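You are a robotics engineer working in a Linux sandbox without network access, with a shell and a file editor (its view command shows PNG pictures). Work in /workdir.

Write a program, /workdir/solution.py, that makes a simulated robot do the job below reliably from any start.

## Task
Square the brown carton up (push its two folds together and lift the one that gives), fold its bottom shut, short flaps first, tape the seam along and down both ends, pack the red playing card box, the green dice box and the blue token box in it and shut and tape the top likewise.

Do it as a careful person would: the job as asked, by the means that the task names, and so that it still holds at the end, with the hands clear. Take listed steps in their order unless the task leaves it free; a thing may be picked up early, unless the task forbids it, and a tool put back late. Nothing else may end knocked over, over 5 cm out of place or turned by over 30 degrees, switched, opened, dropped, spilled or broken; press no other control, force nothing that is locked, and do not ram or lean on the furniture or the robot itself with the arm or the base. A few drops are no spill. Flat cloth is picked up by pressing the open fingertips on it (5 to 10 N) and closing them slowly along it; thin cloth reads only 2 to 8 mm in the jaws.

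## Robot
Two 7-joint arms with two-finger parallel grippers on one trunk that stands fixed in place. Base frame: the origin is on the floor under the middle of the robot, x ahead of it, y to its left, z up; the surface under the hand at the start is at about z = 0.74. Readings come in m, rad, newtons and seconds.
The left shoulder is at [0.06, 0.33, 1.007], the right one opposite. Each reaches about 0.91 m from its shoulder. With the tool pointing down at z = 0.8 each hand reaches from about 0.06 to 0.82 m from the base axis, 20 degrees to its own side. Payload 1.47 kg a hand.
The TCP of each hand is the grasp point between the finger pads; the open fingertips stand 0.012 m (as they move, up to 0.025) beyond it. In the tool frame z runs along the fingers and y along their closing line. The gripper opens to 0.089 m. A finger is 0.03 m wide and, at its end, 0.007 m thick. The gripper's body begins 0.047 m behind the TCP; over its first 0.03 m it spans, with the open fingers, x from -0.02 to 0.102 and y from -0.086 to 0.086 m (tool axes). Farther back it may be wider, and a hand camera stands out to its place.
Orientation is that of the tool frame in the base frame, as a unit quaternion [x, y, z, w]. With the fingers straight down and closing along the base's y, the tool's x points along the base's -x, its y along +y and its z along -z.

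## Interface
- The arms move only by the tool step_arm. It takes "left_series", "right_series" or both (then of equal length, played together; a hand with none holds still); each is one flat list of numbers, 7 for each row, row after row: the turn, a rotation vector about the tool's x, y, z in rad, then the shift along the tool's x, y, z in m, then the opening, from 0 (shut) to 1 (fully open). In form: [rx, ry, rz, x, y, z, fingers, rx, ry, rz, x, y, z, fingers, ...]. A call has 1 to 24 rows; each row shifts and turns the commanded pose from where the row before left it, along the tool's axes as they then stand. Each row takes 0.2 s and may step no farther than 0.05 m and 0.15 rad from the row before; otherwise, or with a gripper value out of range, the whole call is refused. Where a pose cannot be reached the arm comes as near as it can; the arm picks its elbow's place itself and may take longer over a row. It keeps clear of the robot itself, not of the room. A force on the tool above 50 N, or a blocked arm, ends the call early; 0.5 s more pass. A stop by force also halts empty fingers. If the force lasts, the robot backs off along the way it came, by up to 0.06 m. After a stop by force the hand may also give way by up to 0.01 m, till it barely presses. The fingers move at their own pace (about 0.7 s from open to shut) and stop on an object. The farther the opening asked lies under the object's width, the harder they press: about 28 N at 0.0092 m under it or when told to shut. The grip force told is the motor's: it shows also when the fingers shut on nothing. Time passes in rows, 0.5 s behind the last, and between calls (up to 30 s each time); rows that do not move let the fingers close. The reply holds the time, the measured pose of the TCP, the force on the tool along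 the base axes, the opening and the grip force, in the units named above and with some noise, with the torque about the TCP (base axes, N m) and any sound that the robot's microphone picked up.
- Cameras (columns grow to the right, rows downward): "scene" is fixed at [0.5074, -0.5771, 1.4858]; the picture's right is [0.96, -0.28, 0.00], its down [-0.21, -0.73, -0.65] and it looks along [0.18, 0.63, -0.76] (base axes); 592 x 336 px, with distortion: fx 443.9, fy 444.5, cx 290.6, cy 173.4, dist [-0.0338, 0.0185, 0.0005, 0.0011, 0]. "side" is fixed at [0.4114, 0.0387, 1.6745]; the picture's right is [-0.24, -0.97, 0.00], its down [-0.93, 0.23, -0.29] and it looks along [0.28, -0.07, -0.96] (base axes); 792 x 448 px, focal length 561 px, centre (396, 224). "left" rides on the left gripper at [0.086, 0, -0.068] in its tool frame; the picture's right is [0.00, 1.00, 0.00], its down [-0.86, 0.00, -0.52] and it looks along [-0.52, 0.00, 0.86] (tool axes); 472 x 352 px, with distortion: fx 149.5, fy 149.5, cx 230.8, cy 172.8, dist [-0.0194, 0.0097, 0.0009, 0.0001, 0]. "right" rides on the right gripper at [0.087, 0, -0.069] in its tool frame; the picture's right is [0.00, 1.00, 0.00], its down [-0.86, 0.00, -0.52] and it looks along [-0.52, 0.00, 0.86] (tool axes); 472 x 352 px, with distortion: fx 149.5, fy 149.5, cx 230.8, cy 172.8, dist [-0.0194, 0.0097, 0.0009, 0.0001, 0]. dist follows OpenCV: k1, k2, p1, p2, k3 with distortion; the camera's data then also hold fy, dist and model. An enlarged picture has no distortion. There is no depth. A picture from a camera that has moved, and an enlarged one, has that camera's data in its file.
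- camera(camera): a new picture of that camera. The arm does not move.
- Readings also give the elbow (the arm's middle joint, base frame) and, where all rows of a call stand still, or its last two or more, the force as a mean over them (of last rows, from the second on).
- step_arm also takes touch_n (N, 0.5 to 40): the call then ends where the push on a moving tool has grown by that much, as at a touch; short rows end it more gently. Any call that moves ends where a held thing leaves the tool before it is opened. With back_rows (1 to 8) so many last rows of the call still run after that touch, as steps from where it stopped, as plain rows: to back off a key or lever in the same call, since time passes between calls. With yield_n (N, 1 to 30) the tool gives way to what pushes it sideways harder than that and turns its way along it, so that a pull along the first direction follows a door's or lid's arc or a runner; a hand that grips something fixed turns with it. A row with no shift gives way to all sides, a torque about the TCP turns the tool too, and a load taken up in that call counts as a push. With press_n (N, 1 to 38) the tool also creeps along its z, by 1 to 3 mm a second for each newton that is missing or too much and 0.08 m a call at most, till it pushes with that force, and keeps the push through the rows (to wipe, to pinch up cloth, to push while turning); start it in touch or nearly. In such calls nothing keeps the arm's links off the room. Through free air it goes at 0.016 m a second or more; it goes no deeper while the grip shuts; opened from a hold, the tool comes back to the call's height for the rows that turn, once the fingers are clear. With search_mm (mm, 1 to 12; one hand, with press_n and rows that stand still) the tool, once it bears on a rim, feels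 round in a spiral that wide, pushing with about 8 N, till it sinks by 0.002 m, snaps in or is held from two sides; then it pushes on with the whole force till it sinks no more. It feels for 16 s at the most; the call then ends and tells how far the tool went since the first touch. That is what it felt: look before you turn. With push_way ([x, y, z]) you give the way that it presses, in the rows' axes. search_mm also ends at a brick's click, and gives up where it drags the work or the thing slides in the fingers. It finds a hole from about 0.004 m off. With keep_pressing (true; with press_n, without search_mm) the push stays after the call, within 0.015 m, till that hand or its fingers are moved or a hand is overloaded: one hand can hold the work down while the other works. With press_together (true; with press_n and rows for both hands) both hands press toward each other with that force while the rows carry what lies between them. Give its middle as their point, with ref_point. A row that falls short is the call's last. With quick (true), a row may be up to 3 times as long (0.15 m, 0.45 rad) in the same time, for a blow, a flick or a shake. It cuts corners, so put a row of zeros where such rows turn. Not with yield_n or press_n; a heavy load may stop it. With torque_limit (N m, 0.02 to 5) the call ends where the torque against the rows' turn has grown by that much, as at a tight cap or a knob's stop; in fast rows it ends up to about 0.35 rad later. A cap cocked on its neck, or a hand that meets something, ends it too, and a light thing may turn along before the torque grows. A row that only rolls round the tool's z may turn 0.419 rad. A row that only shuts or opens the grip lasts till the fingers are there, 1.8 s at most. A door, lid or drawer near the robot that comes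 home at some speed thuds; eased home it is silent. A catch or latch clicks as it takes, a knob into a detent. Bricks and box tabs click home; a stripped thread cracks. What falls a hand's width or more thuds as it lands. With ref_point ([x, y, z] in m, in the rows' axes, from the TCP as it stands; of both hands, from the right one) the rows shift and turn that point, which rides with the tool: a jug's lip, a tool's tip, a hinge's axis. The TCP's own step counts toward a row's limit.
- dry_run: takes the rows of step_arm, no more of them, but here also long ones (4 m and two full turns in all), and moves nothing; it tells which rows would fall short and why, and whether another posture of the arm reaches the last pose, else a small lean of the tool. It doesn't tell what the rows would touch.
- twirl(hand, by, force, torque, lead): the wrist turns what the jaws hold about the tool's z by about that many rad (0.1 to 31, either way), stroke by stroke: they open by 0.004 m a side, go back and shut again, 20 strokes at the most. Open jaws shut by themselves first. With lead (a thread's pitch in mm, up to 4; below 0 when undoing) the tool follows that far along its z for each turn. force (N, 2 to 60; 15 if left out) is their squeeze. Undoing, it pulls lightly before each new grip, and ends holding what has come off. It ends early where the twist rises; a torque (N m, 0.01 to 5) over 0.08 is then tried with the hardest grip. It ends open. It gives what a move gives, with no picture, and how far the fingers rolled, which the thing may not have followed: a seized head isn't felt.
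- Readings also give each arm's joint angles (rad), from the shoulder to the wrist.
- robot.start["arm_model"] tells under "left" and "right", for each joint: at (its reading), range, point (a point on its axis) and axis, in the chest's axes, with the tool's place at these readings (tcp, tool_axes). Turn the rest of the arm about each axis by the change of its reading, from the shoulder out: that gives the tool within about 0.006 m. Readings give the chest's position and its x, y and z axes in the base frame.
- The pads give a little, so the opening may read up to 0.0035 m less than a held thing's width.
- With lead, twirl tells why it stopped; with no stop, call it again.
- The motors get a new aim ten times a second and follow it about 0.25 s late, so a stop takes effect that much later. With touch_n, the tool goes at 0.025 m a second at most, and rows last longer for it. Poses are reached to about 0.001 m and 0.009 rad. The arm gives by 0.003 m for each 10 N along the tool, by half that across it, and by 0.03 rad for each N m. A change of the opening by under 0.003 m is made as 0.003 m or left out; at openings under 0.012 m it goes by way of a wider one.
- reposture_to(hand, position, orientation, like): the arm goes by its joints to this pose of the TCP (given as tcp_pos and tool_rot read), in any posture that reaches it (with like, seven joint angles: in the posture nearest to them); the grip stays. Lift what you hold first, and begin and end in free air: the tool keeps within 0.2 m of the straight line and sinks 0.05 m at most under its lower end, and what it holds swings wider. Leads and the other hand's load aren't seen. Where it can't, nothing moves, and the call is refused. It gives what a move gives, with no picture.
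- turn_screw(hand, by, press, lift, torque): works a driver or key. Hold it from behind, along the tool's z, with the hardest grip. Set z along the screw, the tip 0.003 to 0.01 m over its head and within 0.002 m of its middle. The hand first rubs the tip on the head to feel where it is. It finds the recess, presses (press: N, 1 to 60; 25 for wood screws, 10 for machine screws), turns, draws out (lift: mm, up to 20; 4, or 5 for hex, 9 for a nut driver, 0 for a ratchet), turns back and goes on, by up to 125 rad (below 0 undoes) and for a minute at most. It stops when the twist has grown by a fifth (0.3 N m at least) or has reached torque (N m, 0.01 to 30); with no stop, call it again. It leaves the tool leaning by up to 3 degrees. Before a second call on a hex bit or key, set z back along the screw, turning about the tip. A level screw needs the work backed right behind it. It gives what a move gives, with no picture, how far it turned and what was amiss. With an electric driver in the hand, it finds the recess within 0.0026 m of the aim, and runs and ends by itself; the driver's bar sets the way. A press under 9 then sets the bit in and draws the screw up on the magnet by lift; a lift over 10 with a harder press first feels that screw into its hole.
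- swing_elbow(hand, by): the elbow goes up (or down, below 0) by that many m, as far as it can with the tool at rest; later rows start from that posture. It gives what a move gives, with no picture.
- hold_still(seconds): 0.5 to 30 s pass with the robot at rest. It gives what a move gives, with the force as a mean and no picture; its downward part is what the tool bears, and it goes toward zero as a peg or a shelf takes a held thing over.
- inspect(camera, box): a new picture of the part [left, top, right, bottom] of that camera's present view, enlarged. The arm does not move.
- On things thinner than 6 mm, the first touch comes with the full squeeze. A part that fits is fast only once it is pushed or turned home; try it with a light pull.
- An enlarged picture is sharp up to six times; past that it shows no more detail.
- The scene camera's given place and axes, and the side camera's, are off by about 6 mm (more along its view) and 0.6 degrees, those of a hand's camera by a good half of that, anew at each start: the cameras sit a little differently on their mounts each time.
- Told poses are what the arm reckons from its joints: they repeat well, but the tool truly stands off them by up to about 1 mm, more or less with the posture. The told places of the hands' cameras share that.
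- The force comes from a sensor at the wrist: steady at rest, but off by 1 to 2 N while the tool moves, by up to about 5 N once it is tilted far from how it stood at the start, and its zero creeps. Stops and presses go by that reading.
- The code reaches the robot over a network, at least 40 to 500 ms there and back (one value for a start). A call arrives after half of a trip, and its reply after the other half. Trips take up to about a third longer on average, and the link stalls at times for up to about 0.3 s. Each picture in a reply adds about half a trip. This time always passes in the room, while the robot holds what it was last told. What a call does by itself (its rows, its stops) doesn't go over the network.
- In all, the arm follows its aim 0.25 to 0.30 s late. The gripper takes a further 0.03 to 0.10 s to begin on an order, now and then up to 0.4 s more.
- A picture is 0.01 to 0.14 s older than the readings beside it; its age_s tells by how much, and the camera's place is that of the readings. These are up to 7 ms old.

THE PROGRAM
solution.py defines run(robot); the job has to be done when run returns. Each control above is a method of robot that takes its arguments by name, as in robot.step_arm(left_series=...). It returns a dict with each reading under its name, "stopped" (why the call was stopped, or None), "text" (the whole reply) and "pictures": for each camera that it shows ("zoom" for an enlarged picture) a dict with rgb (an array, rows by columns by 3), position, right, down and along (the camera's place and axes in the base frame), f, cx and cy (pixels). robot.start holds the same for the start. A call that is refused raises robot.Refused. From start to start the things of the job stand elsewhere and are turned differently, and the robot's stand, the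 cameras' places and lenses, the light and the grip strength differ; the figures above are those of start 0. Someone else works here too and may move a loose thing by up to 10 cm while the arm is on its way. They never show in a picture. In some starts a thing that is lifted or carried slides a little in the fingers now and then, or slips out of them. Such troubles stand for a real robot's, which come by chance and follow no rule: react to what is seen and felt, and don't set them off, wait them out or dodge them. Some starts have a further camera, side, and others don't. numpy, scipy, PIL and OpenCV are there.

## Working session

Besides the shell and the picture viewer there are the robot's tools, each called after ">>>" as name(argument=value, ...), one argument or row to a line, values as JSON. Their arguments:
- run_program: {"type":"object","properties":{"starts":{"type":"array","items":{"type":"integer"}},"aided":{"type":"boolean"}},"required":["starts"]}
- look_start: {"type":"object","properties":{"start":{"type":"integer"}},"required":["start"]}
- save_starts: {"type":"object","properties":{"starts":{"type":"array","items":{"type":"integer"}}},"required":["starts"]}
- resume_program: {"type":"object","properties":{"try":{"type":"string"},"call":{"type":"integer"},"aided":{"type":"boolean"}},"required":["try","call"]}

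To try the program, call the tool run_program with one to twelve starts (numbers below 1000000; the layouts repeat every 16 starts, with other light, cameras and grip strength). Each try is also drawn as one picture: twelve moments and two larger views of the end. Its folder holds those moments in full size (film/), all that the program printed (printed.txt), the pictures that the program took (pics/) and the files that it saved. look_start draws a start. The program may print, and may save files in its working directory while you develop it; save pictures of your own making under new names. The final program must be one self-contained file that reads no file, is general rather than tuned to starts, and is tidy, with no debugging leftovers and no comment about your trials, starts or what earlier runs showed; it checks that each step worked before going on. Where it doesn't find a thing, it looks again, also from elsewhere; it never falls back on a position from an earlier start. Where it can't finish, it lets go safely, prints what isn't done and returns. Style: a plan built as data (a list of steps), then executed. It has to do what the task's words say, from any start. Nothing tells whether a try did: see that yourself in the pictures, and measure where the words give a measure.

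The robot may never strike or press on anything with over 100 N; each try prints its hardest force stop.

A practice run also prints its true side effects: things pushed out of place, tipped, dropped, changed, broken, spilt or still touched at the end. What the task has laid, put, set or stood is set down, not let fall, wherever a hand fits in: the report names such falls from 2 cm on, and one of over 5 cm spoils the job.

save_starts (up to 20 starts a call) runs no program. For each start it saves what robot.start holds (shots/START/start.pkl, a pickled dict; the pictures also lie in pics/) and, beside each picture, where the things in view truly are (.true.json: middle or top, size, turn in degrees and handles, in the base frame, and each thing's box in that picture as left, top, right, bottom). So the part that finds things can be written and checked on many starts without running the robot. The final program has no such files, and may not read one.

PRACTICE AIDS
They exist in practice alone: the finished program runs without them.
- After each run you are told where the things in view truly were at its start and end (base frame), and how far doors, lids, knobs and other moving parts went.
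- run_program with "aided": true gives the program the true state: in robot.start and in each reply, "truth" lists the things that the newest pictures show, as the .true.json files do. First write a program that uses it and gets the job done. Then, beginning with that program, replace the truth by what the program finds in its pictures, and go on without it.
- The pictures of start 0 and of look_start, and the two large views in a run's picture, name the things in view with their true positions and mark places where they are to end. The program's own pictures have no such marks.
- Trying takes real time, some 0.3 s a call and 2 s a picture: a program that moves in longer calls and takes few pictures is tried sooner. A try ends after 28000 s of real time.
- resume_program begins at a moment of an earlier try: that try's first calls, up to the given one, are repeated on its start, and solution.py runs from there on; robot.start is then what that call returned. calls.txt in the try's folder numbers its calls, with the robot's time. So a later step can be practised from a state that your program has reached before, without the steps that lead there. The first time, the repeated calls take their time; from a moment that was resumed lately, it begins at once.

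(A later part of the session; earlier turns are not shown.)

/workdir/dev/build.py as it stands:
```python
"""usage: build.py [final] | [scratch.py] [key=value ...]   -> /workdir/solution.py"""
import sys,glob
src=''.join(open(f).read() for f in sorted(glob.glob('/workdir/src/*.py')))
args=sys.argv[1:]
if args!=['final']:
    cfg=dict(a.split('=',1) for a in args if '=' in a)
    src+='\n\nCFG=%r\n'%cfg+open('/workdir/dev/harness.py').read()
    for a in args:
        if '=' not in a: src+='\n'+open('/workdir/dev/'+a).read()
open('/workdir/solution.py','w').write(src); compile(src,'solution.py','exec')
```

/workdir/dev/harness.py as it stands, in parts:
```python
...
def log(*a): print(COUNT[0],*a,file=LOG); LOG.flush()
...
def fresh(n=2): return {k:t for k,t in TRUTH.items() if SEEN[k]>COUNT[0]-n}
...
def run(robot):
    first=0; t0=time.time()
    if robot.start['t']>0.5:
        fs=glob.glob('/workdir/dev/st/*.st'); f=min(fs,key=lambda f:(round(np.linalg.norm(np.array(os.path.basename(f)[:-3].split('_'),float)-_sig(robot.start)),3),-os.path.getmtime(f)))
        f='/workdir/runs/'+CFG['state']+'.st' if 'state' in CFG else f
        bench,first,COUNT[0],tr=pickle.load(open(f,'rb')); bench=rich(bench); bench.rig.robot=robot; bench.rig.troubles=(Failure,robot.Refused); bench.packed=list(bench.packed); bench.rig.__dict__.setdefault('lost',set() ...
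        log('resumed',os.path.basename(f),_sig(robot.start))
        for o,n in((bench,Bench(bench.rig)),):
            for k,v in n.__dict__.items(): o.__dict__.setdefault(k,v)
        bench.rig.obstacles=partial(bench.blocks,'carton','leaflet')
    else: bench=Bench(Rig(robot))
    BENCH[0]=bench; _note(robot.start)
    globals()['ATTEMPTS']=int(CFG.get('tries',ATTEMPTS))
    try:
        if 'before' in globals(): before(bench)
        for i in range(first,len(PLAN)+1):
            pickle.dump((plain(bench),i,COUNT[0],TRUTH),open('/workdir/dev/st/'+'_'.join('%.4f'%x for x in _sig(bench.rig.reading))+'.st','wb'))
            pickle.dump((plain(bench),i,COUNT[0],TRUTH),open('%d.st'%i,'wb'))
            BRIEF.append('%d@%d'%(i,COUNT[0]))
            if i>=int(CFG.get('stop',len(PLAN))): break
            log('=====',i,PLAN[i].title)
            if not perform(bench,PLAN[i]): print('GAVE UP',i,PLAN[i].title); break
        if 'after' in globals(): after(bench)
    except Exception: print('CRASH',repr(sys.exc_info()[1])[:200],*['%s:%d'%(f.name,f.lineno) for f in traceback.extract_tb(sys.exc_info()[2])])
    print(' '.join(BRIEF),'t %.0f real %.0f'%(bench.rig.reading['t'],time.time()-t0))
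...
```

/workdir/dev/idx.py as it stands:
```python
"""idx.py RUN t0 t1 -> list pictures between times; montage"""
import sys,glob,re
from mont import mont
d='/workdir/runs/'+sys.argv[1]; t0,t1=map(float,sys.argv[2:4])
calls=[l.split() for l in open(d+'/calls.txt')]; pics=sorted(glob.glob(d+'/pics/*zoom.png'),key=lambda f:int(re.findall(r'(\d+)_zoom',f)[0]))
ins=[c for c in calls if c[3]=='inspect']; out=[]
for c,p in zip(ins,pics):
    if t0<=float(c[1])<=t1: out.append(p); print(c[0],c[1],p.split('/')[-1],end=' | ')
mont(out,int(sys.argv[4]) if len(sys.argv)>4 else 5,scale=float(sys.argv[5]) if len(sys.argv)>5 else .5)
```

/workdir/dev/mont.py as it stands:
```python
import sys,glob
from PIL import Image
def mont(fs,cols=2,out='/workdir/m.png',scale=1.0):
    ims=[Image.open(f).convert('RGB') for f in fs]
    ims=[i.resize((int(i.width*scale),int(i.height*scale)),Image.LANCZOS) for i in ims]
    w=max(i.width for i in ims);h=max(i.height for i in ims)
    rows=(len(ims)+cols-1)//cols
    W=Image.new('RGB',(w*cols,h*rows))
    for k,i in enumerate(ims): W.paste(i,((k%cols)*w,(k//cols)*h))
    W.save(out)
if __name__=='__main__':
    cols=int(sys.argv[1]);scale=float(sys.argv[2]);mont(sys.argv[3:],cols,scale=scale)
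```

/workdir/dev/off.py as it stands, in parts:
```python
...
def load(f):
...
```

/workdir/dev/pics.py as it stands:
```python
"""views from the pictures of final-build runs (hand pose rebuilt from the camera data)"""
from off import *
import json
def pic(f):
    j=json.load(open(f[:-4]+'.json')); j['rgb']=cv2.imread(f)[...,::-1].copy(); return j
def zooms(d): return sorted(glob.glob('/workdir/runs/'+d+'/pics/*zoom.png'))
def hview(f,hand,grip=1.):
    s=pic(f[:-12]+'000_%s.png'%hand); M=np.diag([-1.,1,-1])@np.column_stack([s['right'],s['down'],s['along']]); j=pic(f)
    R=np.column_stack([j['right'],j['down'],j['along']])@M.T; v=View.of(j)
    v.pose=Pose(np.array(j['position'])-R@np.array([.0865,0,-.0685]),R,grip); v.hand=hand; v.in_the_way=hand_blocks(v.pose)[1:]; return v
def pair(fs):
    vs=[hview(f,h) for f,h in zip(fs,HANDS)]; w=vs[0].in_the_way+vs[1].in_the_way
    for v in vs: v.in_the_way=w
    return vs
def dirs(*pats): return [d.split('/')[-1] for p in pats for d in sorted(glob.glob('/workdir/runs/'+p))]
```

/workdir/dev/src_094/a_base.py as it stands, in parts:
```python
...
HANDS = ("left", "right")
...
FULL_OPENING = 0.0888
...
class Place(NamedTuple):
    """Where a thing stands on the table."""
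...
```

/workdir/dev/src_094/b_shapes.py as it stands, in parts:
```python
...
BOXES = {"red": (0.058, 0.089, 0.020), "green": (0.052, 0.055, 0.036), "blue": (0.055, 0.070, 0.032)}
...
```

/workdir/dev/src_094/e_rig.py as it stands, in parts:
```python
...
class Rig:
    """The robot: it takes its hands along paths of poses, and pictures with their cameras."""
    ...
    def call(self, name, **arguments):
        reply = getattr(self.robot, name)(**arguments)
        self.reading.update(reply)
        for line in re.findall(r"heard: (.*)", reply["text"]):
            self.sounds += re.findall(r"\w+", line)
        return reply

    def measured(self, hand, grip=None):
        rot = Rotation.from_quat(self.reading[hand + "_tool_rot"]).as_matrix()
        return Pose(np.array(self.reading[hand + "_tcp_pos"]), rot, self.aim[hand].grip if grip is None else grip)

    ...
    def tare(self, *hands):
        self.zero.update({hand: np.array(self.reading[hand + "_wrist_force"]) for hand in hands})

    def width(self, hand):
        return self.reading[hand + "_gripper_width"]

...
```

View /workdir/runs/095_start104/film.png

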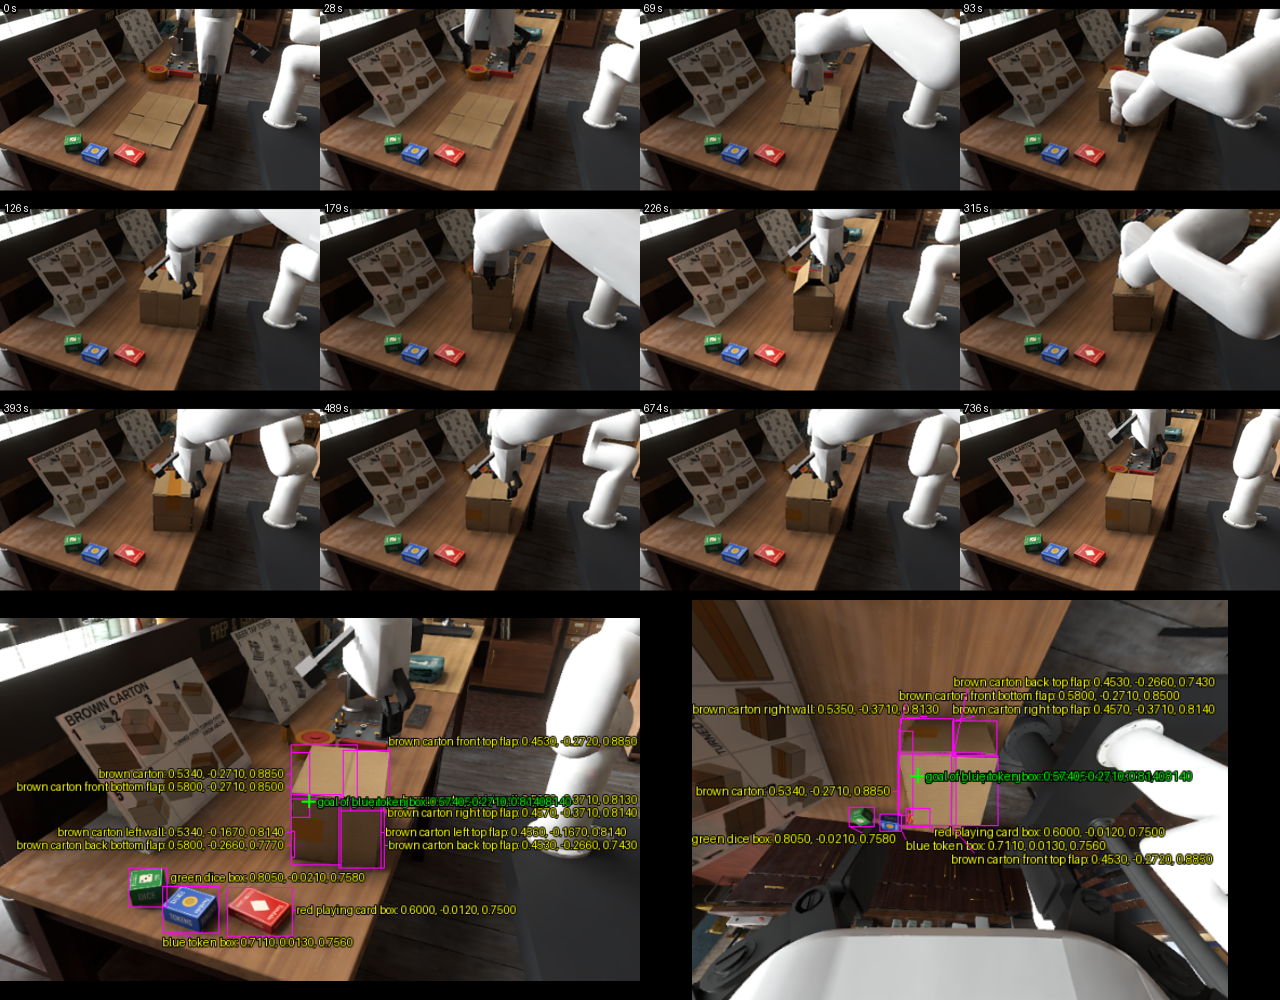

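```bash
cd /workdir/dev; python idx.py 095_start104 440 540 6 .42; cp ../m.png ../m1.png; echo; awk '$2>425 && $2<540' ../runs/095_start104/calls.txt | awk '{printf "%s:%s:%s ",$1,$2,substr($4,1,4)}'; echo; echo; python idx.py 095_start106 480 745 6 .42; cp ../m.png ../m2.png; echo;  awk '$2>500' ../runs/095_start106/calls.txt | awk '{printf "%s:%s:%s ",$1,$2,substr($4,1,4)}'; grep -h REFUSED ../runs/*/log.txt | cut -c1-220 | sed 's/^[0-9]* //' | sort | uniq -c | sort -rn | head
```

```text
219 442.7 266_zoom.png | 220 443.1 267_zoom.png | 222 448.8 269_zoom.png | 223 449.2 270_zoom.png | 226 455.0 273_zoom.png | 227 455.3 274_zoom.png | 239 478.4 287_zoom.png | 240 478.8 288_zoom.png | 241 482.8 289_zoom.png | 242 483.2 290_zoom.png | 243 488.9 291_zoom.png | 244 489.2 293_zoom.png | 248 498.5 297_zoom.png | 249 498.9 298_zoom.png | 252 504.5 301_zoom.png | 253 504.8 302_zoom.png | 265 528.5 315_zoom.png | 266 528.8 316_zoom.png | 267 532.5 317_zoom.png | 268 532.9 318_zoom.png | 269 538.0 319_zoom.png | 270 538.4 320_zoom.png | 
211:427.1:step 212:428.5:step 213:434.2:step 214:435.2:step 215:436.8:step 216:438.1:step 217:440.7:step 218:442.5:step 219:442.7:insp 220:443.1:insp 221:448.6:step 222:448.8:insp 223:449.2:insp 224:453.3:step 225:454.8:step 226:455.0:insp 227:455.3:insp 228:457.8:step 229:460.0:step 230:461.4:step 231:462.8:step 232:468.4:step 233:469.4:step 234:471.0:step 235:472.5:step 236:475.3:step 237:476.2:step 238:478.2:step 239:478.4:insp 240:478.8:insp 241:482.8:insp 242:483.2:insp 243:488.9:insp 244:489.2:insp 245:494.3:step 246:496.5:step 247:498.3:step 248:498.5:insp 249:498.9:insp 250:502.9:step 251:504.3:step 252:504.5:insp 253:504.8:insp 254:507.3:step 255:509.5:step 256:510.9:step 257:512.3:step 258:517.9:step 259:518.9:step 260:520.5:step 261:521.9:step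 262:525.3:step 263:526.3:step 264:528.2:step 265:528.5:insp 266:528.8:insp 267:532.5:insp 268:532.9:insp 269:538.0:insp 270:538.4:insp 

240 490.1 280_zoom.png | 241 490.4 281_zoom.png | 244 499.6 285_zoom.png | 249 513.6 290_zoom.png | 257 535.1 299_zoom.png | 258 535.5 300_zoom.png | 261 544.3 303_zoom.png | 264 549.5 306_zoom.png | 269 565.4 312_zoom.png | 279 589.7 323_zoom.png | 280 590.1 324_zoom.png | 283 598.7 327_zoom.png | 286 603.8 330_zoom.png | 287 604.6 331_zoom.png | 294 621.5 339_zoom.png | 300 635.5 345_zoom.png | 301 636.1 346_zoom.png | 307 650.9 353_zoom.png | 308 651.6 354_zoom.png | 314 664.5 360_zoom.png | 315 665.2 361_zoom.png | 321 679.1 368_zoom.png | 322 679.8 369_zoom.png | 332 707.9 379_zoom.png | 333 708.3 380_zoom.png | 336 714.1 383_zoom.png | 337 714.6 384_zoom.png | 349 741.7 397_zoom.png | 350 742.2 398_zoom.png | 
245:505.4:step 246:509.7:repo 247:511.6:step 248:513.3:step 249:513.6:insp 250:517.1:step 251:519.1:step 252:520.5:step 253:521.8:step 254:526.4:step 255:532.6:step 256:534.7:step 257:535.1:insp 258:535.5:insp 259:540.2:step 260:544.0:step 261:544.3:insp 262:546.3:step 263:549.2:step 264:549.5:insp 265:555.3:step 266:561.0:step 267:563.3:step 268:565.1:step 269:565.4:insp 270:569.2:step 271:570.9:step 272:573.3:step 273:575.8:step 274:577.7:step 275:579.7:step 276:582.0:step 277:588.4:step 278:589.4:step 279:589.7:insp 280:590.1:insp 281:594.4:step 282:598.4:step 283:598.7:insp 284:600.7:step 285:603.5:step 286:603.8:insp 287:604.6:insp 288:607.5:step 289:611.0:repo 290:612.8:step 291:618.5:step 292:619.6:step 293:621.2:step 294:621.5:insp 295:625.3:step 296:627.2:step 297:629.6:step 298:631.2:step 299:635.2:step 300:635.5:insp 301:636.1:insp 302:638.1:step 303:642.5:step 304:643.7:step 305:648.1:step 306:650.7:step 307:650.9:insp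 308:651.6:insp 309:653.5:step 310:656.8:step 311:658.2:step 312:662.3:step 313:664.2:step 314:664.5:insp 315:665.2:insp 316:667.1:step 317:670.8:step 318:672.0:step 319:676.2:step 320:678.9:step 321:679.1:insp 322:679.8:insp 323:681.8:step 324:686.5:step 325:687.7:step 326:692.1:step 327:695.9:step 328:697.1:step 329:699.4:step 330:706.5:step 331:707.6:step 332:707.9:insp 333:708.3:insp 334:712.4:step 335:713.8:step 336:714.1:insp 337:714.6:insp 338:717.1:step 339:719.3:step 340:720.7:step 341:724.6:step 342:728.0:step 343:729.6:step 344:732.8:step 345:734.4:step 346:736.9:step 347:738.8:repo 348:741.4:step 349:741.7:insp 350:742.2:insp      27 REFUSED reposture_to it found no way there; nothing moved
```

View /workdir/m2.png

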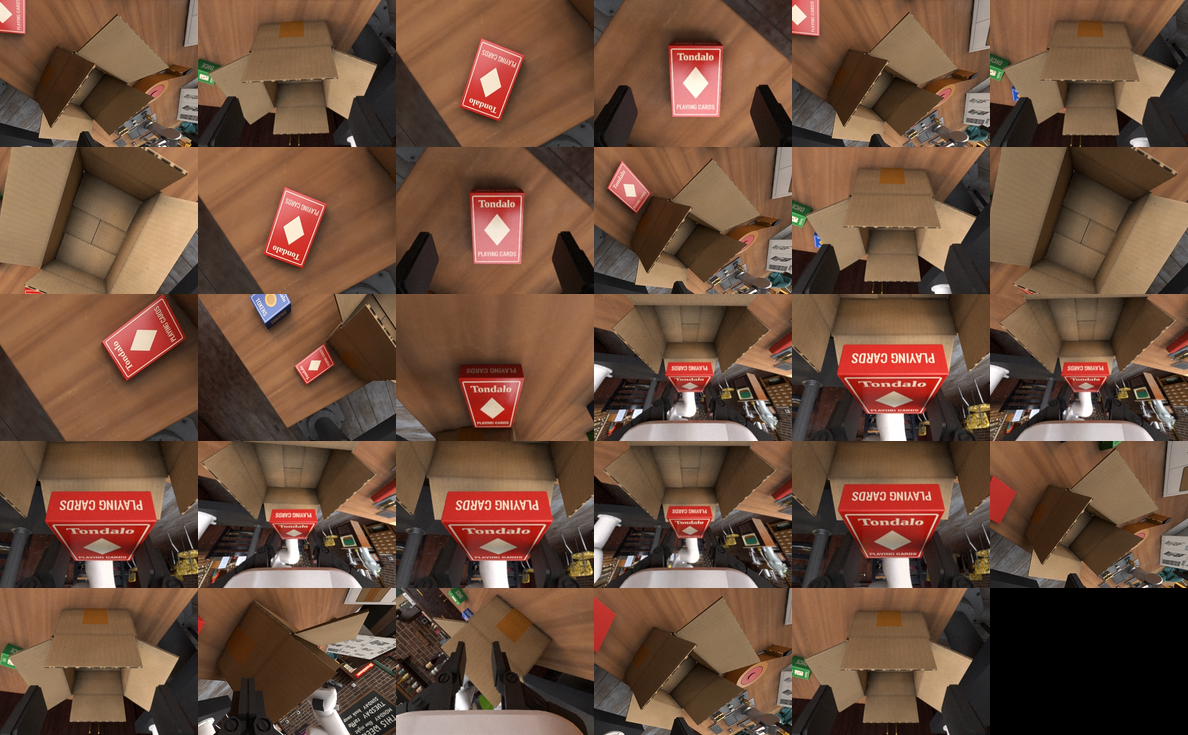

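```bash
cd /workdir/runs; for d in */; do d=${d%/}; if ls $d/13.st >/dev/null 2>&1; then n=${d##*start}; echo -n "$d(L$((n%16))) "; fi; done; echo; cd ../dev; cat mounts.py; python mounts.py 095_start104; python mounts.py 095_start106
cat > x_set.py <<'E'
def before(bench):
    rig=bench.rig; rig.holding=dict.fromkeys(HANDS); rig.aim={h:rig.measured(h,min(rig.width(h)/FULL_OPENING,1)) for h in HANDS}; COUNT[0]=int(CFG['call'])
    if 'lost' in CFG: rig.lost.add(CFG['lost'])
    if 'mount' in CFG: rig.mount_error=pickle.load(open('/workdir/dev/mount_%s.pkl'%CFG['mount'],'rb'))
    rig.tare(*HANDS)
    for k in ('carton','gun',*BOXES):
        if k in CFG: bench.places[k]=Place(*eval(CFG[k]))
    if 'gun' in CFG: bench.home=bench.places['gun']
E
```

```text
059_start11(L11) 059_start14(L14) 059_start4(L4) 059_start6(L6) 065_start26(L10) 065_start27(L11) 065_start29(L13) 065_start31(L15) 065_start34(L2) 065_start39(L7) 
"""mount errors of a final-build run from its pictures -> dev/mount_RUN.pkl"""
from pics import *
d=sys.argv[1]; fs=zooms(d); coarse,fine=(Outline(lambda:carton_blocks('lying',2.,np.zeros(4),0),spacing=s) for s in (.012,.008))
views=pair(fs[:2]); place,contrast=spot(views,FLAT_LOOK,Place(.55,-.2,0),.35); fit=coarse.refine(views,coarse.search(views,place,.04,180,.008,4))
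flat=fit.place._replace(yaw=wrap(fit.place.yaw+90)-90)
S=[(v.hand,v.pose,v,fine.refine([v],coarse.search([v],flat,.02,6))) for k in (2,4,6) for v in pair(fs[k:k+2])]
m=mount_errors(S,fine); print(m); pickle.dump(m,open('/workdir/dev/mount_%s.pkl'%d,'wb'))
{'left': array([-0.0007, -0.0059,  0.0037, -0.0075, -0.    , -0.0099]), 'right': array([-0.0054, -0.0014,  0.0032,  0.0027,  0.0027, -0.0124])}
{'left': array([-0.0001, -0.0002,  0.0085, -0.0042, -0.0027, -0.0023]), 'right': array([ 0.0022,  0.0016,  0.002 , -0.0036, -0.0028, -0.0003])}
```

```bash
cd /workdir/dev; cat > x_rollpics.py <<'E'
_mv=Rig.move
def _mv2(s,*a,**k):
    r=_mv(s,*a,**k)
    if any(f.name=='roll' for f in traceback.extract_stack()) and isinstance(k.get('right'),list) and len(k['right'])==13:
        s.call('camera',camera='scene'); s.call('camera',camera='right'); log('ROLLED',[(n,t['centre']) for n,t in fresh(2).items() if 'wall' in n or n=='inside'])
    return r
Rig.move=_mv2
E
python build.py x_rollpics.py stop=14 tries=3
```

```text
(no output)
```

>>> run_program(
  starts=[104],
  aided=true,
)

```text
start 104: the program ran to its end; ended at 161 s after 83 calls; force stops 0; side effects: prize carton right is still touched; prize carton left is still touched; picture: runs/096_start104/film.png
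truly, at the start (base frame, m): brown carton middle [0.566, -0.185, 0.742], turned -101.0 degrees; red playing card box middle [0.6, -0.012, 0.75], turned 71.0 degrees; brown carton inside top [0.527, -0.178, 0.813], turned -101.0 degrees; green dice box middle [0.805, -0.021, 0.758], turned -66.0 degrees; blue token box middle [0.711, 0.013, 0.756], turned 79.0 degrees; brown carton back bottom flap middle [0.46, -0.307, 0.751], turned to 0.0 degrees (shut 90.0, open 0.0); brown carton back wall middle [0.54, -0.322, 0.751], turned to 178.0 degrees (shut 90.0, open 0.0); brown carton back top flap middle [0.62, -0.337, 0.751], turned to 0.0 degrees (shut 90.0, open 0.0); brown carton front bottom flap middle [0.486, -0.17, 0.742], turned to 0.0 degrees (shut 90.0, open 0.0); brown carton left bottom flap middle [0.495, -0.141, 0.748], turned to 0.0 degrees (shut 90.0, open 0.0); brown carton left wall middle [0.571, -0.155, 0.748], turned to 2.0 degrees (shut 90.0, open 0.0); red tape gun middle [0.585, -0.622, 0.769], turned -5.0 degrees; brown carton front top flap middle [0.645, -0.2, 0.742], turned to 0.0 degrees (shut 90.0, open 0.0); brown carton left top flap middle [0.647, -0.17, 0.748], turned to 0.0 degrees (shut 90.0, open 0.0)
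truly, at the end (base frame, m): brown carton middle [0.424, -0.258, 0.868], turned -88.0 degrees; red playing card box middle [0.6, -0.012, 0.75], turned 71.0 degrees; brown carton inside top [0.495, -0.255, 0.908], turned -88.0 degrees; green dice box middle [0.805, -0.021, 0.758], turned -66.0 degrees; blue token box middle [0.711, 0.013, 0.756], turned 79.0 degrees; brown carton right wall middle [0.499, -0.354, 0.871], turned to 92.9 degrees (shut 90.0, open 0.0); brown carton left wall middle [0.492, -0.151, 0.865], turned to 92.9 degrees (shut 90.0, open 0.0); brown carton left bottom flap middle [0.492, -0.148, 0.942], turned to -0.0 degrees (shut 90.0, open 0.0); brown carton right bottom flap middle [0.499, -0.352, 0.949], turned to -0.0 degrees (shut 90.0, open 0.0); brown carton right top flap middle [0.499, -0.356, 0.794], turned to -0.0 degrees (shut 90.0, open 0.0); brown carton left top flap middle [0.492, -0.153, 0.787], turned to -0.0 degrees (shut 90.0, open 0.0); brown carton back wall middle [0.567, -0.246, 0.868], turned to 87.1 degrees (shut 90.0, open 0.0); brown carton back bottom flap middle [0.567, -0.244, 0.949], turned to 0.0 degrees (shut 90.0, open 0.0); brown carton back top flap middle [0.567, -0.249, 0.787], turned to 0.0 degrees (shut 90.0, open 0.0); brown carton front bottom flap middle [0.424, -0.256, 0.95], turned to 0.2 degrees (shut 90.0, open 0.0); brown carton front top flap middle [0.424, -0.261, 0.787], turned to 0.2 degrees (shut 90.0, open 0.0)
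truly, parts that move: brown carton back bottom flap turns from 90 (shut) to 0 (open) degrees: 0 at the start, 0 to 0 on the way, 0 at the end; brown carton back wall turns from 90 (shut) to 0 (open) degrees: 178 at the start, 45 to 178 on the way, 87.1 at the end; brown carton back top flap turns from 90 (shut) to 0 (open) degrees: 0 at the start, 0 to 0 on the way, 0 at the end; brown carton front bottom flap turns from 90 (shut) to 0 (open) degrees: 0 at the start, 0 to 0.2 on the way, 0.2 at the end; brown carton left bottom flap turns from 90 (shut) to 0 (open) degrees: 0 at the start, 0 to 0 on the way, -0 at the end; brown carton left wall turns from 90 (shut) to 0 (open) degrees: 2 at the start, 2 to 135 on the way, 92.9 at the end; brown carton front top flap turns from 90 (shut) to 0 (open) degrees: 0 at the start, 0 to 0.2 on the way, 0.2 at the end; brown carton left top flap turns from 90 (shut) to 0 (open) degrees: 0 at the start, 0 to 0 on the way, -0 at the end
CRASH KeyError('centre') run:2407 perform:2313 roll:1672 _mv2:2447
0@0 1@14 2@22 3@22 4@35 5@66 t 160 real 367
```

```bash
cd /workdir/dev; sed -i "s/if 'wall' in n or n=='inside'/if n in('right wall','right top flap','left wall')/" x_rollpics.py; python build.py x_rollpics.py stop=14 tries=3 state=096_start104/5
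```

```text
(no output)
```

>>> resume_program(
  try="096_start104",
  call=66,
  aided=true,
)

```text
start 104: the program ran to its end; ended at 322 s after 83 calls; force stops 0; side effects: none; picture: runs/097_start104/film.png
truly, at the start (base frame, m): brown carton middle [0.566, -0.185, 0.742], turned -101.0 degrees; red playing card box middle [0.6, -0.012, 0.75], turned 71.0 degrees; brown carton inside top [0.527, -0.178, 0.813], turned -101.0 degrees; green dice box middle [0.805, -0.021, 0.758], turned -66.0 degrees; blue token box middle [0.711, 0.013, 0.756], turned 79.0 degrees; brown carton back bottom flap middle [0.46, -0.307, 0.751], turned to 0.0 degrees (shut 90.0, open 0.0); brown carton back wall middle [0.54, -0.322, 0.751], turned to 178.0 degrees (shut 90.0, open 0.0); brown carton back top flap middle [0.62, -0.337, 0.751], turned to 0.0 degrees (shut 90.0, open 0.0); brown carton front bottom flap middle [0.486, -0.17, 0.742], turned to 0.0 degrees (shut 90.0, open 0.0); brown carton left bottom flap middle [0.495, -0.141, 0.748], turned to 0.0 degrees (shut 90.0, open 0.0); brown carton left wall middle [0.571, -0.155, 0.748], turned to 2.0 degrees (shut 90.0, open 0.0); red tape gun middle [0.585, -0.622, 0.769], turned -5.0 degrees; brown carton front top flap middle [0.645, -0.2, 0.742], turned to 0.0 degrees (shut 90.0, open 0.0); brown carton left top flap middle [0.647, -0.17, 0.748], turned to 0.0 degrees (shut 90.0, open 0.0)
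truly, at the end (base frame, m): brown carton middle [0.423, -0.262, 0.856], turned -85.0 degrees; red playing card box middle [0.6, -0.012, 0.75], turned 71.0 degrees; brown carton inside top [0.494, -0.255, 0.896], turned -85.0 degrees; green dice box middle [0.805, -0.021, 0.758], turned -66.0 degrees; blue token box middle [0.711, 0.013, 0.756], turned 79.0 degrees; brown carton right bottom flap middle [0.499, -0.318, 0.899], turned to 88.3 degrees (shut 90.0, open 0.0); brown carton back bottom flap middle [0.541, -0.245, 0.928], turned to 43.1 degrees (shut 90.0, open 0.0); brown carton front bottom flap middle [0.447, -0.259, 0.928], turned to 43.1 degrees (shut 90.0, open 0.0); brown carton right wall middle [0.504, -0.354, 0.856], turned to 92.1 degrees (shut 90.0, open 0.0); brown carton back wall middle [0.565, -0.243, 0.856], turned to 87.9 degrees (shut 90.0, open 0.0); brown carton left bottom flap middle [0.489, -0.186, 0.899], turned to 88.3 degrees (shut 90.0, open 0.0); brown carton right top flap middle [0.504, -0.354, 0.779], turned to -0.0 degrees (shut 90.0, open 0.0); brown carton left wall middle [0.485, -0.151, 0.856], turned to 92.1 degrees (shut 90.0, open 0.0); brown carton back top flap middle [0.565, -0.243, 0.775], turned to 0.6 degrees (shut 90.0, open 0.0); red tape gun middle [0.762, -0.462, 0.827], turned 82.0 degrees; brown carton front top flap middle [0.423, -0.262, 0.775], turned to 0.8 degrees (shut 90.0, open 0.0)
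truly, parts that move: brown carton back bottom flap turns from 90 (shut) to 0 (open) degrees: 0 at the start, 0 to 85.9 on the way, 43.1 at the end; brown carton back wall turns from 90 (shut) to 0 (open) degrees: 178 at the start, 45 to 178 on the way, 87.9 at the end; brown carton back top flap turns from 90 (shut) to 0 (open) degrees: 0 at the start, 0 to 0.6 on the way, 0.6 at the end; brown carton front bottom flap turns from 90 (shut) to 0 (open) degrees: 0 at the start, 0 to 85.6 on the way, 43.1 at the end; brown carton left bottom flap turns from 90 (shut) to 0 (open) degrees: 0 at the start, 0 to 165.8 on the way, 88.3 at the end; brown carton left wall turns from 90 (shut) to 0 (open) degrees: 2 at the start, 2 to 135 on the way, 92.1 at the end; brown carton front top flap turns from 90 (shut) to 0 (open) degrees: 0 at the start, 0 to 1.2 on the way, 0.8 at the end; brown carton left top flap turns from 90 (shut) to 0 (open) degrees: 0 at the start, 0 to 0 on the way, -0 at the end
take the tape gun: the tape gun is not between the fingers
take the tape gun: a hand cannot reach its place
take the tape gun: a hand cannot reach its place
GAVE UP 8 take the tape gun
5@66 6@89 7@101 8@112 t 322 real 354
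```

```bash
cd /workdir/runs/097_start104; grep -n "REFUSED\|TROUBLE\|ROLLED" log.txt | cut -c1-250; sed -n '/===== 13/,$p' log.txt | cut -c1-200 | head -34
```

```text
15:82 ROLLED [('left wall', [0.491, -0.15, 0.866]), ('right wall', [0.499, -0.354, 0.87]), ('right top flap', [0.499, -0.355, 0.792])]
56:123 TROUBLE Failure('the tape gun is not between the fingers') check_holds:855<play:842<move:821<_mv2:2445<take_gun:1923
64:133 TROUBLE Failure('a hand cannot reach its place') approach:927<hang_gun:1809<recover_gun:1895<take_gun:1908
74:147 TROUBLE Failure('a hand cannot reach its place') approach:927<hang_gun:1809<recover_gun:1895<take_gun:1908
```

```bash
cd /workdir/runs/097_start104; sed -n '1,20p;48,90p' log.txt | cut -c1-260; grep -h "held thing" ../*/log.txt | grep -i "gun\|tape" | cut -c1-330 | tail -12
```

```text
66 resumed 5.st [ 1.345   0.4589 -0.1276  0.9666  0.5012 -0.4465  0.9663]
66 ===== 5 stand it bottom up
67 t136 roll>view_carton>stand_by L F[ 0.9 -1.1 -3.6] w88.9/0 e1.1 sw8 q[0.1 0.9 1.4] R F[-0.1  0.   0. ] w88.9/0 e0.4 sw-3 q[0.3 1.2 1. ] 
69 FIT lying n2 at [  0.5    -0.306 -90.231] sup 0.79 {} ERR 0.7 -0.3 0.3 z -0.0 | walls 84 flaps [0, 0, 0, 0] 0.4s
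70 t141 roll>approach>rise L F[ 0.6 -0.8 -3.4] w88.9/0 e0.8 sw8 q[0.1 1.2 1.4] R F[0.2 0.2 0. ] w88.9/0 e0.2 sw-1 q[0.2 1.5 1.1] 
71 t142 roll>approach>reposture R F[0.2 1.2 1.3] w88.9/0 e0.6 sw22 q[0.7 1.1 0.4] 
72 t145 roll>approach>_mv2 L F[ 1.  -1.3 -3.8] w0.0/22 e1.0 sw7 q[0.7 0.7 0.7] R F[0.1 1.1 1.7] w48.9/0 e0.8 sw15 q[0.9 1.1 0.1] 
73 t146 roll>_mv2 L F[ 0.7 -1.4 -3.7] w0.0/22 e1.5 sw11 q[0.8 0.5 0.6] R F[0.4 1.2 1.6] w48.9/0 e1.3 sw18 q[ 0.9  1.  -0.1] 
75 FIT lying n2 at [  0.499  -0.306 -90.292] sup 0.76 {} ERR 0.5 -0.4 0.3 z -0.0 | walls 84 flaps [0, 0, 0, 0] 0.4s
76 t149 roll>_mv2 L F[ 0.3 -1.  -3.8] w0.0/21 e0.3 sw16 q[0.8 0.4 0.5] R F[0.2 1.4 1.7] w48.9/0 e1.2 sw26 q[ 0.9  0.7 -0.2] 
77 t152 roll>bear>_mv2 L F[-0.6  6.2  1.5] w0.0/22 e3.6 sw16 q[0.8 0.4 0.6] R F[ 1.1 -5.4  0.7] w49.1/1 e3.7 sw25 q[ 1.   0.7 -0.2] 
78 t153 roll>bear>_mv2 L F[-1.4  7.3  2. ] w0.0/21 e4.2 sw16 q[0.8 0.4 0.6] R F[ 0.1 -6.6  1.5] w49.1/1 e4.9 sw26 q[ 1.   0.7 -0.2] 
79 t159 roll>_mv2 L F[-0.1  6.2 -0.4] w0.0/23 e4.6 sw12 q[0.8 0.5 0.6] R F[ 1.7 -7.1 -3.9] w48.9/1 e3.9 sw35 q[0.  1.9 1.8] 
80 t160 roll>_mv2 L F[ 0.1  6.3 -0.1] w0.0/21 e4.7 sw12 q[0.8 0.5 0.6] R F[ 2.  -6.9 -4. ] w48.9/1 e3.9 sw36 q[0.  1.9 1.8] 
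82 ROLLED [('left wall', [0.491, -0.15, 0.866]), ('right wall', [0.499, -0.354, 0.87]), ('right top flap', [0.499, -0.355, 0.792])]
83 t162 roll>set_down>_mv2 L F[0.1 6.5 2.7] w0.0/22 e4.6 sw13 q[0.8 0.4 0.6] R F[ 1.9 -8.5 -2.8] w48.9/1 e4.2 sw36 q[-0.   1.9  1.8] 
84 t164 roll>set_down>_mv2 L F[ 0.3 -0.6  0.3] w0.0/22 e1.4 sw13 q[0.8 0.4 0.5] R F[ 1.8 -0.9 -3.4] w58.0/0 e0.6 sw37 q[-0.   1.9  1.8] 
85 t166 roll>set_down>_mv2 L F[ 0.6 -0.3  0.3] w0.0/22 e0.3 sw5 q[0.8 0.7 0.6] R F[ 1.  -0.5 -3. ] w30.7/0 e1.5 sw31 q[0.1 1.7 1.4] 
86 t167 roll>view_carton>stand_by L F[ 0.5 -0.1 -0.2] w0.0/22 e1.1 sw4 q[0.8 0.8 0.7] R F[ 1.  -0.5 -2.7] w30.7/0 e0.6 sw31 q[0.1 1.8 1.4] 
87 t169 roll>view_carton>stand_by L F[ 0.3 -0.1  0.2] w88.9/0 e0.4 sw5 q[0.1 1.1 1.3] R F[ 0.  -1.2 -2. ] w88.4/0 e0.8 sw-5 q[0.3 1.5 1.1] 
116 t242 take_gun>_mv2 R F[-1.2 -1.5  1.2] w48.9/0 e1.0 sw33 q[-0.6 -0.  -0.3] 
117 SIGHT gun True rest0 [ 0.586 -0.622 -4.853] err 1.0 0.4 0.1
118 t244 take_gun>_mv2 R F[-1.5 -1.1  0.9] w48.9/0 e1.2 sw29 q[-0.6 -0.2 -0.3] 
119 SIGHT gun True rest0 [ 0.586 -0.621 -4.91 ] err 0.8 0.8 0.1
120 t248 take_gun>seize_gun>_mv2 R F[-1.2 -1.5  1.1] w48.9/0 e1.6 sw28 q[-0.5 -0.4 -0.4] 
121 t250 take_gun>seize_gun>seize R F[-0.6 -2.2  1. ] w22.1/28 e1.8 sw27 q[-0.5 -0.4 -0.4] 
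122 t252 take_gun>_mv2 R F[-1.6 -1.2 -3.2] w22.1/28 e1.1 sw29 q[-0.6 -0.2 -0.4] 
123 t258 take_gun>_mv2 R F[-1.6 -1.9  1.1] w0.0/23 e30.7 sw-2 q[-0.7  0.1 -1.8] TEXT stopped in row 21 (right hand): the held thing left the tool; the commanded pose is now the measured one
123 TROUBLE Failure('the tape gun is not between the fingers') check_holds:855<play:842<move:821<_mv2:2445<take_gun:1923
124 t259 let_go>let_go>back_off L F[0.3 0.1 0. ] w88.9/0 e0.6 sw2 q[0.2 1.1 1.3] R F[-1.4 -2.2  0.7] w0.0/22 e0.3 sw-3 q[-0.6  0.  -1.9] 
125 t261 let_go>let_go>back_off L F[0.5 0.1 0. ] w88.9/0 e0.3 sw2 q[0.1 1.2 1.3] R F[-1.6 -2.1  0.7] w0.0/23 e0.2 sw-9 q[-0.   0.3 -2.4] 
127 SIGHT gun False rest0 [ 0.586 -0.622 -4.853] err ?
128 t269 take_gun>recover_gun>seek R F[-0.9 -1.6 -1.8] w0.0/23 e0.6 sw7 q[-0.1  1.4  1.2] 
129 t272 take_gun>recover_gun>seek L F[ 0.4 -0.2  0.4] w88.9/0 e0.5 sw1 q[-0.   1.5  2.2] R F[-0.4 -2.1 -1.5] w88.9/0 e0.7 sw-6 q[0.1 1.5 1. ] 
132 SIGHT gun True rest1 [  0.801  -0.438 188.432] err 39.5 24.0 106.4
133 t281 take_gun>recover_gun>hang_gun L F[0. 0. 0.] w88.9/0 e1.8 sw5 q[-0.1  1.4  1.6] 
133 TROUBLE Failure('a hand cannot reach its place') approach:927<hang_gun:1809<recover_gun:1895<take_gun:1908
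134 t282 let_go>let_go>back_off L F[0.  0.2 0.3] w88.9/0 e0.1 sw5 q[-0.1  1.4  1.6] R F[-0.4 -1.9 -1.6] w88.9/0 e0.8 sw-5 q[0.1 1.5 1. ] 
136 SIGHT gun False rest1 [  0.801  -0.438 188.432] err 39.5 24.0 106.4
137 t286 take_gun>recover_gun>seek L F[0.3 0.  0.5] w88.9/0 e0.2 sw5 q[-0.1  1.4  1.6] 
138 t290 take_gun>recover_gun>seek L F[ 0.4 -0.2  0.5] w88.9/0 e1.5 sw2 q[-0.   1.5  2.2] R F[-0.5 -1.7 -1.4] w88.9/0 e0.8 sw-6 q[0.1 1.5 1. ] 
141 SIGHT gun False rest0 [  0.776  -0.437 170.   ] err 14.2 25.4 88.0
142 SIGHT gun False rest0 [  0.856  -0.777 120.   ] err 94.2 -314.6 38.0
143 t304 take_gun>recover_gun>seek L F[0.1 0.2 0.1] w88.9/0 e2.5 sw2 q[-0.   1.6  2. ] R F[-0.3 -1.8 -1.6] w88.9/0 e1.1 sw20 q[-0.3  1.6  1.7] 
146 SIGHT gun True rest0 [  0.778  -0.469 116.898] err 16.5 -6.7 34.9
147 t319 take_gun>recover_gun>hang_gun L F[ 0.5 -0.4  0.1] w88.9/0 e1.7 sw4 q[-0.1  1.4  1.5] 
147 TROUBLE Failure('a hand cannot reach its place') approach:927<hang_gun:1809<recover_gun:1895<take_gun:1908
148 t321 let_go>let_go>back_off L F[ 0.3 -0.3 -0.2] w88.9/0 e1.1 sw4 q[-0.   1.4  1.5] R F[-0.6 -1.8 -1.6] w88.9/0 e1.3 sw20 q[-0.3  1.6  1.7] 
149 t322 let_go>let_go>back_off L F[0.3 0.  0.3] w88.9/0 e1.2 sw4 q[-0.   1.4  1.5] 
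340 t756 tape>bear L F[-1.4  2.4  5.1] w18.9/0 e12.9 sw22 q[-0.5  0.1 -0.1] TEXT stopped in row 2 (left hand): the held thing left the tool; the commanded pose is now the measured one
339 t732 tape>bear L F[-1.9  2.7  5.4] w16.8/1 e12.5 sw22 q[-0.9  0.   0.2] TEXT stopped in row 3 (left hand): the held thing left the tool; the commanded pose is now the measured one
348 t688 tape>bear L F[-1.3  1.8  4.6] w16.8/2 e11.9 sw25 q[-0.4  0.2 -0.3] TEXT stopped in row 3 (left hand): the held thing left the tool; the commanded pose is now the measured one
129 t256 tape>bear L F[-1.6  1.7  5.6] w17.5/1 e12.4 sw25 q[-0.2  0.3 -0.5] TEXT stopped in row 3 (left hand): the held thing left the tool; the commanded pose is now the measured one
376 t755 tape L F[-0.9  1.6  5.3] w25.9/2 e10.5 sw25 q[-0.4  0.2 -0.3] TEXT stopped in row 11 (left hand): the held thing left the tool; the commanded pose is now the measured one
354 t695 tape>bear L F[-1.   1.7  3.9] w17.6/1 e11.9 sw32 q[-0.8  0.1 -0.1] TEXT stopped in row 3 (left hand): the held thing left the tool; the commanded pose is now the measured one
151 t314 tape L F[-0.7  1.5  5.6] w26.0/2 e11.4 sw25 q[-0.3  0.3 -0.3] TEXT stopped in row 11 (left hand): the held thing left the tool; the commanded pose is now the measured one
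263 t551 tape>bear L F[-1.1  2.2  5.3] w16.8/1 e13.8 sw24 q[-0.3  0.3 -0.4] TEXT stopped in row 3 (left hand): the held thing left the tool; the commanded pose is now the measured one
304 t1000 before>take_gun>recover_gun R F[-0.7  0.7 -1.1] w30.0/0 e3.7 sw22 q[-1.   0.7 -2.2] TEXT stopped in row 2 (right hand): the held thing left the tool; the commanded pose is now the measured one
390 t1301 before>take_gun R F[-0.8  1.  -0.2] w0.0/23 e135.6 sw30 q[-0.7 -0.1 -1.2] TEXT stopped in row 10 (right hand): the held thing left the tool; the commanded pose is now the measured one
437 t998 before>take_gun>recover_gun R F[ 0.5 -0.2  3. ] w0.0/22 e125.5 sw68 q[-0.7  0.6 -0.6] TEXT stopped in row 7 (right hand): the held thing left the tool; the commanded pose is now the measured one
123 t258 take_gun>_mv2 R F[-1.6 -1.9  1.1] w0.0/23 e30.7 sw-2 q[-0.7  0.1 -1.8] TEXT stopped in row 21 (right hand): the held thing left the tool; the commanded pose is now the measured one
```

```bash
cd /workdir/dev; sed -i "s/^    BENCH\[0\]=bench; _note(robot.start)/    BENCH[0]=bench; _note(robot.start); first=int(CFG.get('first',first))/" harness.py
cat >> x_set.py <<'E'
    if 'stance' in CFG: bench.state=(bench.carton,CFG['stance'],(90,0,0,0,0),90)
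E
python build.py x_set.py x_rollpics.py state=097_start104/8 first=13 stop=14 tries=2 call=221 mount=095_start104 carton=.49,-.27,-88 stance=lying
```

```text
(no output)
```

>>> resume_program(
  try="095_start104",
  call=221,
  aided=true,
)

```text
start 104: the program ran to its end; ended at 475 s after 22 calls; force stops 0; side effects: none; picture: runs/098_start104/film.png
truly, at the start (base frame, m): brown carton middle [0.566, -0.185, 0.742], turned -101.0 degrees; red playing card box middle [0.6, -0.012, 0.75], turned 71.0 degrees; brown carton inside top [0.527, -0.178, 0.813], turned -101.0 degrees; green dice box middle [0.805, -0.021, 0.758], turned -66.0 degrees; blue token box middle [0.711, 0.013, 0.756], turned 79.0 degrees; brown carton back bottom flap middle [0.46, -0.307, 0.751], turned to 0.0 degrees (shut 90.0, open 0.0); brown carton back wall middle [0.54, -0.322, 0.751], turned to 178.0 degrees (shut 90.0, open 0.0); brown carton back top flap middle [0.62, -0.337, 0.751], turned to 0.0 degrees (shut 90.0, open 0.0); brown carton front bottom flap middle [0.486, -0.17, 0.742], turned to 0.0 degrees (shut 90.0, open 0.0); brown carton left bottom flap middle [0.495, -0.141, 0.748], turned to 0.0 degrees (shut 90.0, open 0.0); brown carton left wall middle [0.571, -0.155, 0.748], turned to 2.0 degrees (shut 90.0, open 0.0); red tape gun middle [0.585, -0.622, 0.769], turned -5.0 degrees; brown carton front top flap middle [0.645, -0.2, 0.742], turned to 0.0 degrees (shut 90.0, open 0.0); brown carton left top flap middle [0.647, -0.17, 0.748], turned to 0.0 degrees (shut 90.0, open 0.0)
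truly, at the end (base frame, m): brown carton middle [0.595, -0.249, 0.787], turned -86.0 degrees; red playing card box middle [0.6, -0.012, 0.75], turned 71.0 degrees; brown carton inside top [0.523, -0.253, 0.748], turned -86.0 degrees; green dice box middle [0.805, -0.021, 0.758], turned -66.0 degrees; blue token box middle [0.711, 0.013, 0.756], turned 79.0 degrees; brown carton right top flap middle [0.53, -0.352, 0.865], turned to 1.2 degrees (shut 90.0, open 0.0); brown carton left top flap middle [0.517, -0.149, 0.865], turned to -0.2 degrees (shut 90.0, open 0.0); brown carton back top flap middle [0.452, -0.253, 0.869], turned to 1.2 degrees (shut 90.0, open 0.0); brown carton right wall middle [0.53, -0.352, 0.787], turned to 91.7 degrees (shut 90.0, open 0.0); brown carton front top flap middle [0.595, -0.249, 0.869], turned to 0.5 degrees (shut 90.0, open 0.0); brown carton left wall middle [0.517, -0.149, 0.787], turned to 91.7 degrees (shut 90.0, open 0.0); brown carton back wall middle [0.452, -0.253, 0.788], turned to 88.3 degrees (shut 90.0, open 0.0); brown carton left bottom flap middle [0.518, -0.185, 0.746], turned to 89.9 degrees (shut 90.0, open 0.0); brown carton back bottom flap middle [0.487, -0.251, 0.742], turned to 89.9 degrees (shut 90.0, open 0.0); brown carton front bottom flap middle [0.559, -0.251, 0.742], turned to 90.2 degrees (shut 90.0, open 0.0); red tape gun middle [0.583, -0.624, 0.769], turned -6.0 degrees
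truly, parts that move: brown carton back bottom flap turns from 90 (shut) to 0 (open) degrees: 0 at the start, 0 to 90 on the way, 89.9 at the end; brown carton back wall turns from 90 (shut) to 0 (open) degrees: 178 at the start, 45.2 to 178 on the way, 88.3 at the end; brown carton back top flap turns from 90 (shut) to 0 (open) degrees: 0 at the start, -0.6 to 4.7 on the way, 1.2 at the end; brown carton front bottom flap turns from 90 (shut) to 0 (open) degrees: 0 at the start, 0 to 90.3 on the way, 90.2 at the end; brown carton left bottom flap turns from 90 (shut) to 0 (open) degrees: 0 at the start, 0 to 165.5 on the way, 89.9 at the end; brown carton left wall turns from 90 (shut) to 0 (open) degrees: 2 at the start, 2 to 134.8 on the way, 91.7 at the end; brown carton front top flap turns from 90 (shut) to 0 (open) degrees: 0 at the start, 0 to 1.5 on the way, 0.5 at the end; brown carton left top flap turns from 90 (shut) to 0 (open) degrees: 0 at the start, -0.2 to 0 on the way, -0.2 at the end
13@221 14@243 t 475 real 85
```

```bash
cd /workdir/runs/098_start104; cut -c1-200 log.txt | head -26; ls pics | head -30 | tr '\n' ' '
```

```text
112 resumed 8.st [ 4.424   0.4454 -0.1003  0.9755  0.4922 -0.419   0.9669]
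221 ===== 13 stand it upright
222 t444 roll>view_carton>stand_by L F[-0.1 -0.2  0.2] w88.9/0 e0.6 sw4 q[0.2 0.9 1.3] R F[-0.1 -0.1  0. ] w88.9/0 e0.8 sw14 q[0.  1.2 1.3] 
224 FIT lying n2 at [  0.492  -0.271 -87.216] sup 0.62 {} ERR 0.8 -0.1 0.3 z 0.2 | walls 92 flaps [1, 1, 1, 0] 0.4s
225 t449 roll>approach>_mv2 L F[-0.1 -0.2 -0.4] w0.0/23 e0.8 sw2 q[0.9 0.7 0.7] R F[0.3 1.4 1.5] w30.7/0 e0.9 sw61 q[-0.   0.8  0.7] 
226 t450 roll>_mv2 L F[ 0.3 -0.4 -0.1] w0.0/22 e0.9 sw4 q[1.  0.5 0.5] R F[-0.1  1.3  1.4] w30.7/0 e0.5 sw59 q[-0.1  0.6  0.6] 
228 FIT lying n2 at [  0.492  -0.269 -87.317] sup 0.72 {} ERR 0.4 1.1 0.2 z 0.2 | walls 92 flaps [1, 1, 1, 0] 0.4s
229 t453 roll>_mv2 L F[ 0.1  0.1 -0.2] w0.0/23 e1.0 sw10 q[1.1 0.4 0.3] R F[0.4 1.3 1.5] w30.7/0 e1.0 sw59 q[-0.1  0.4  0.6] 
230 t455 roll>bear>_mv2 L F[-0.2  4.   0.9] w0.0/23 e2.7 sw10 q[1.1 0.4 0.4] R F[ 0.4 -4.7  0.2] w30.7/0 e4.3 sw58 q[-0.1  0.4  0.6] 
231 t457 roll>bear>_mv2 L F[-0.9  5.9  1.4] w0.0/22 e3.8 sw10 q[1.1 0.4 0.4] R F[ 0.7 -6.2 -0.1] w30.7/0 e5.7 sw58 q[-0.1  0.4  0.6] 
232 t458 roll>bear>_mv2 L F[-1.3  7.4  1.7] w0.0/22 e4.4 sw10 q[1.1 0.4 0.4] R F[ 0.7 -7.1 -0.1] w30.7/0 e6.7 sw58 q[-0.1  0.4  0.6] 
233 t464 roll>_mv2 L F[0.6 6.7 1.7] w0.0/23 e6.0 sw10 q[1.  0.4 0.4] R F[ 2.1 -7.9 -1.3] w31.2/0 e5.5 sw40 q[-0.1  1.8  1.8] 
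234 t465 roll>_mv2 L F[-0.4  6.4  0.4] w0.0/22 e5.7 sw10 q[1.  0.4 0.4] R F[ 1.6 -7.7 -3.5] w30.7/0 e5.5 sw40 q[-0.1  1.9  1.8] 
236 ROLLED [('left wall', [0.515, -0.149, 0.81]), ('right wall', [0.521, -0.352, 0.81]), ('right top flap', [0.492, -0.352, 0.882])]
237 t467 roll>set_down>_mv2 L F[-0.2  6.4  0.7] w0.0/23 e5.6 sw11 q[1.  0.4 0.4] R F[ 1.9 -6.9 -2.9] w30.7/0 e5.4 sw39 q[-0.1  1.8  1.8] 
238 t468 roll>set_down>_mv2 L F[ 0.1 -0.5 -0.1] w0.0/23 e0.3 sw11 q[1.  0.4 0.3] R F[ 1.  -0.6 -3.1] w40.0/0 e1.8 sw39 q[-0.1  1.9  1.8] 
239 t471 roll>set_down>_mv2 L F[ 0.  -0.4 -0.2] w0.0/22 e1.0 sw5 q[0.9 0.6 0.5] R F[ 0.2 -0.4 -2.8] w30.7/0 e0.9 sw37 q[-0.   1.6  1.4] 
240 t472 roll>view_carton>stand_by L F[ 0.1 -0.7  0.2] w0.0/23 e1.5 sw4 q[0.9 0.7 0.5] R F[ 0.6 -0.7 -2.3] w30.7/0 e1.2 sw36 q[0.  1.6 1.4] 
241 t475 roll>view_carton>stand_by L F[-0.1  0.   0.3] w88.9/0 e1.5 sw3 q[0.2 0.9 1.3] R F[-0.5 -1.2 -1.5] w88.4/0 e3.2 sw-7 q[0.4 1.3 1.1] 
243 FIT lying n2 at [  0.493  -0.257 -84.968] sup 0.45 {0: 86} ERR -30.4 -5.9 1.5 z -26.1 | walls 92 flaps [1, 1, 0, 0] 1.7s
243 FIT upright n2 at [  0.524  -0.25  -86.206] sup 0.76 {0: 88} ERR 0.4 1.2 0.2 z 0.2 | walls 92 flaps [1, 1, 0, 0] 1.8s
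264_zoom.json 264_zoom.png 265_zoom.json 265_zoom.png 268_zoom.json 268_zoom.png 269_zoom.json 269_zoom.png 276_scene.json 276_scene.png 277_right.json 277_right.png 283_zoom.json 283_zoom.png 284_zoom.json 284_zoom.png 
```

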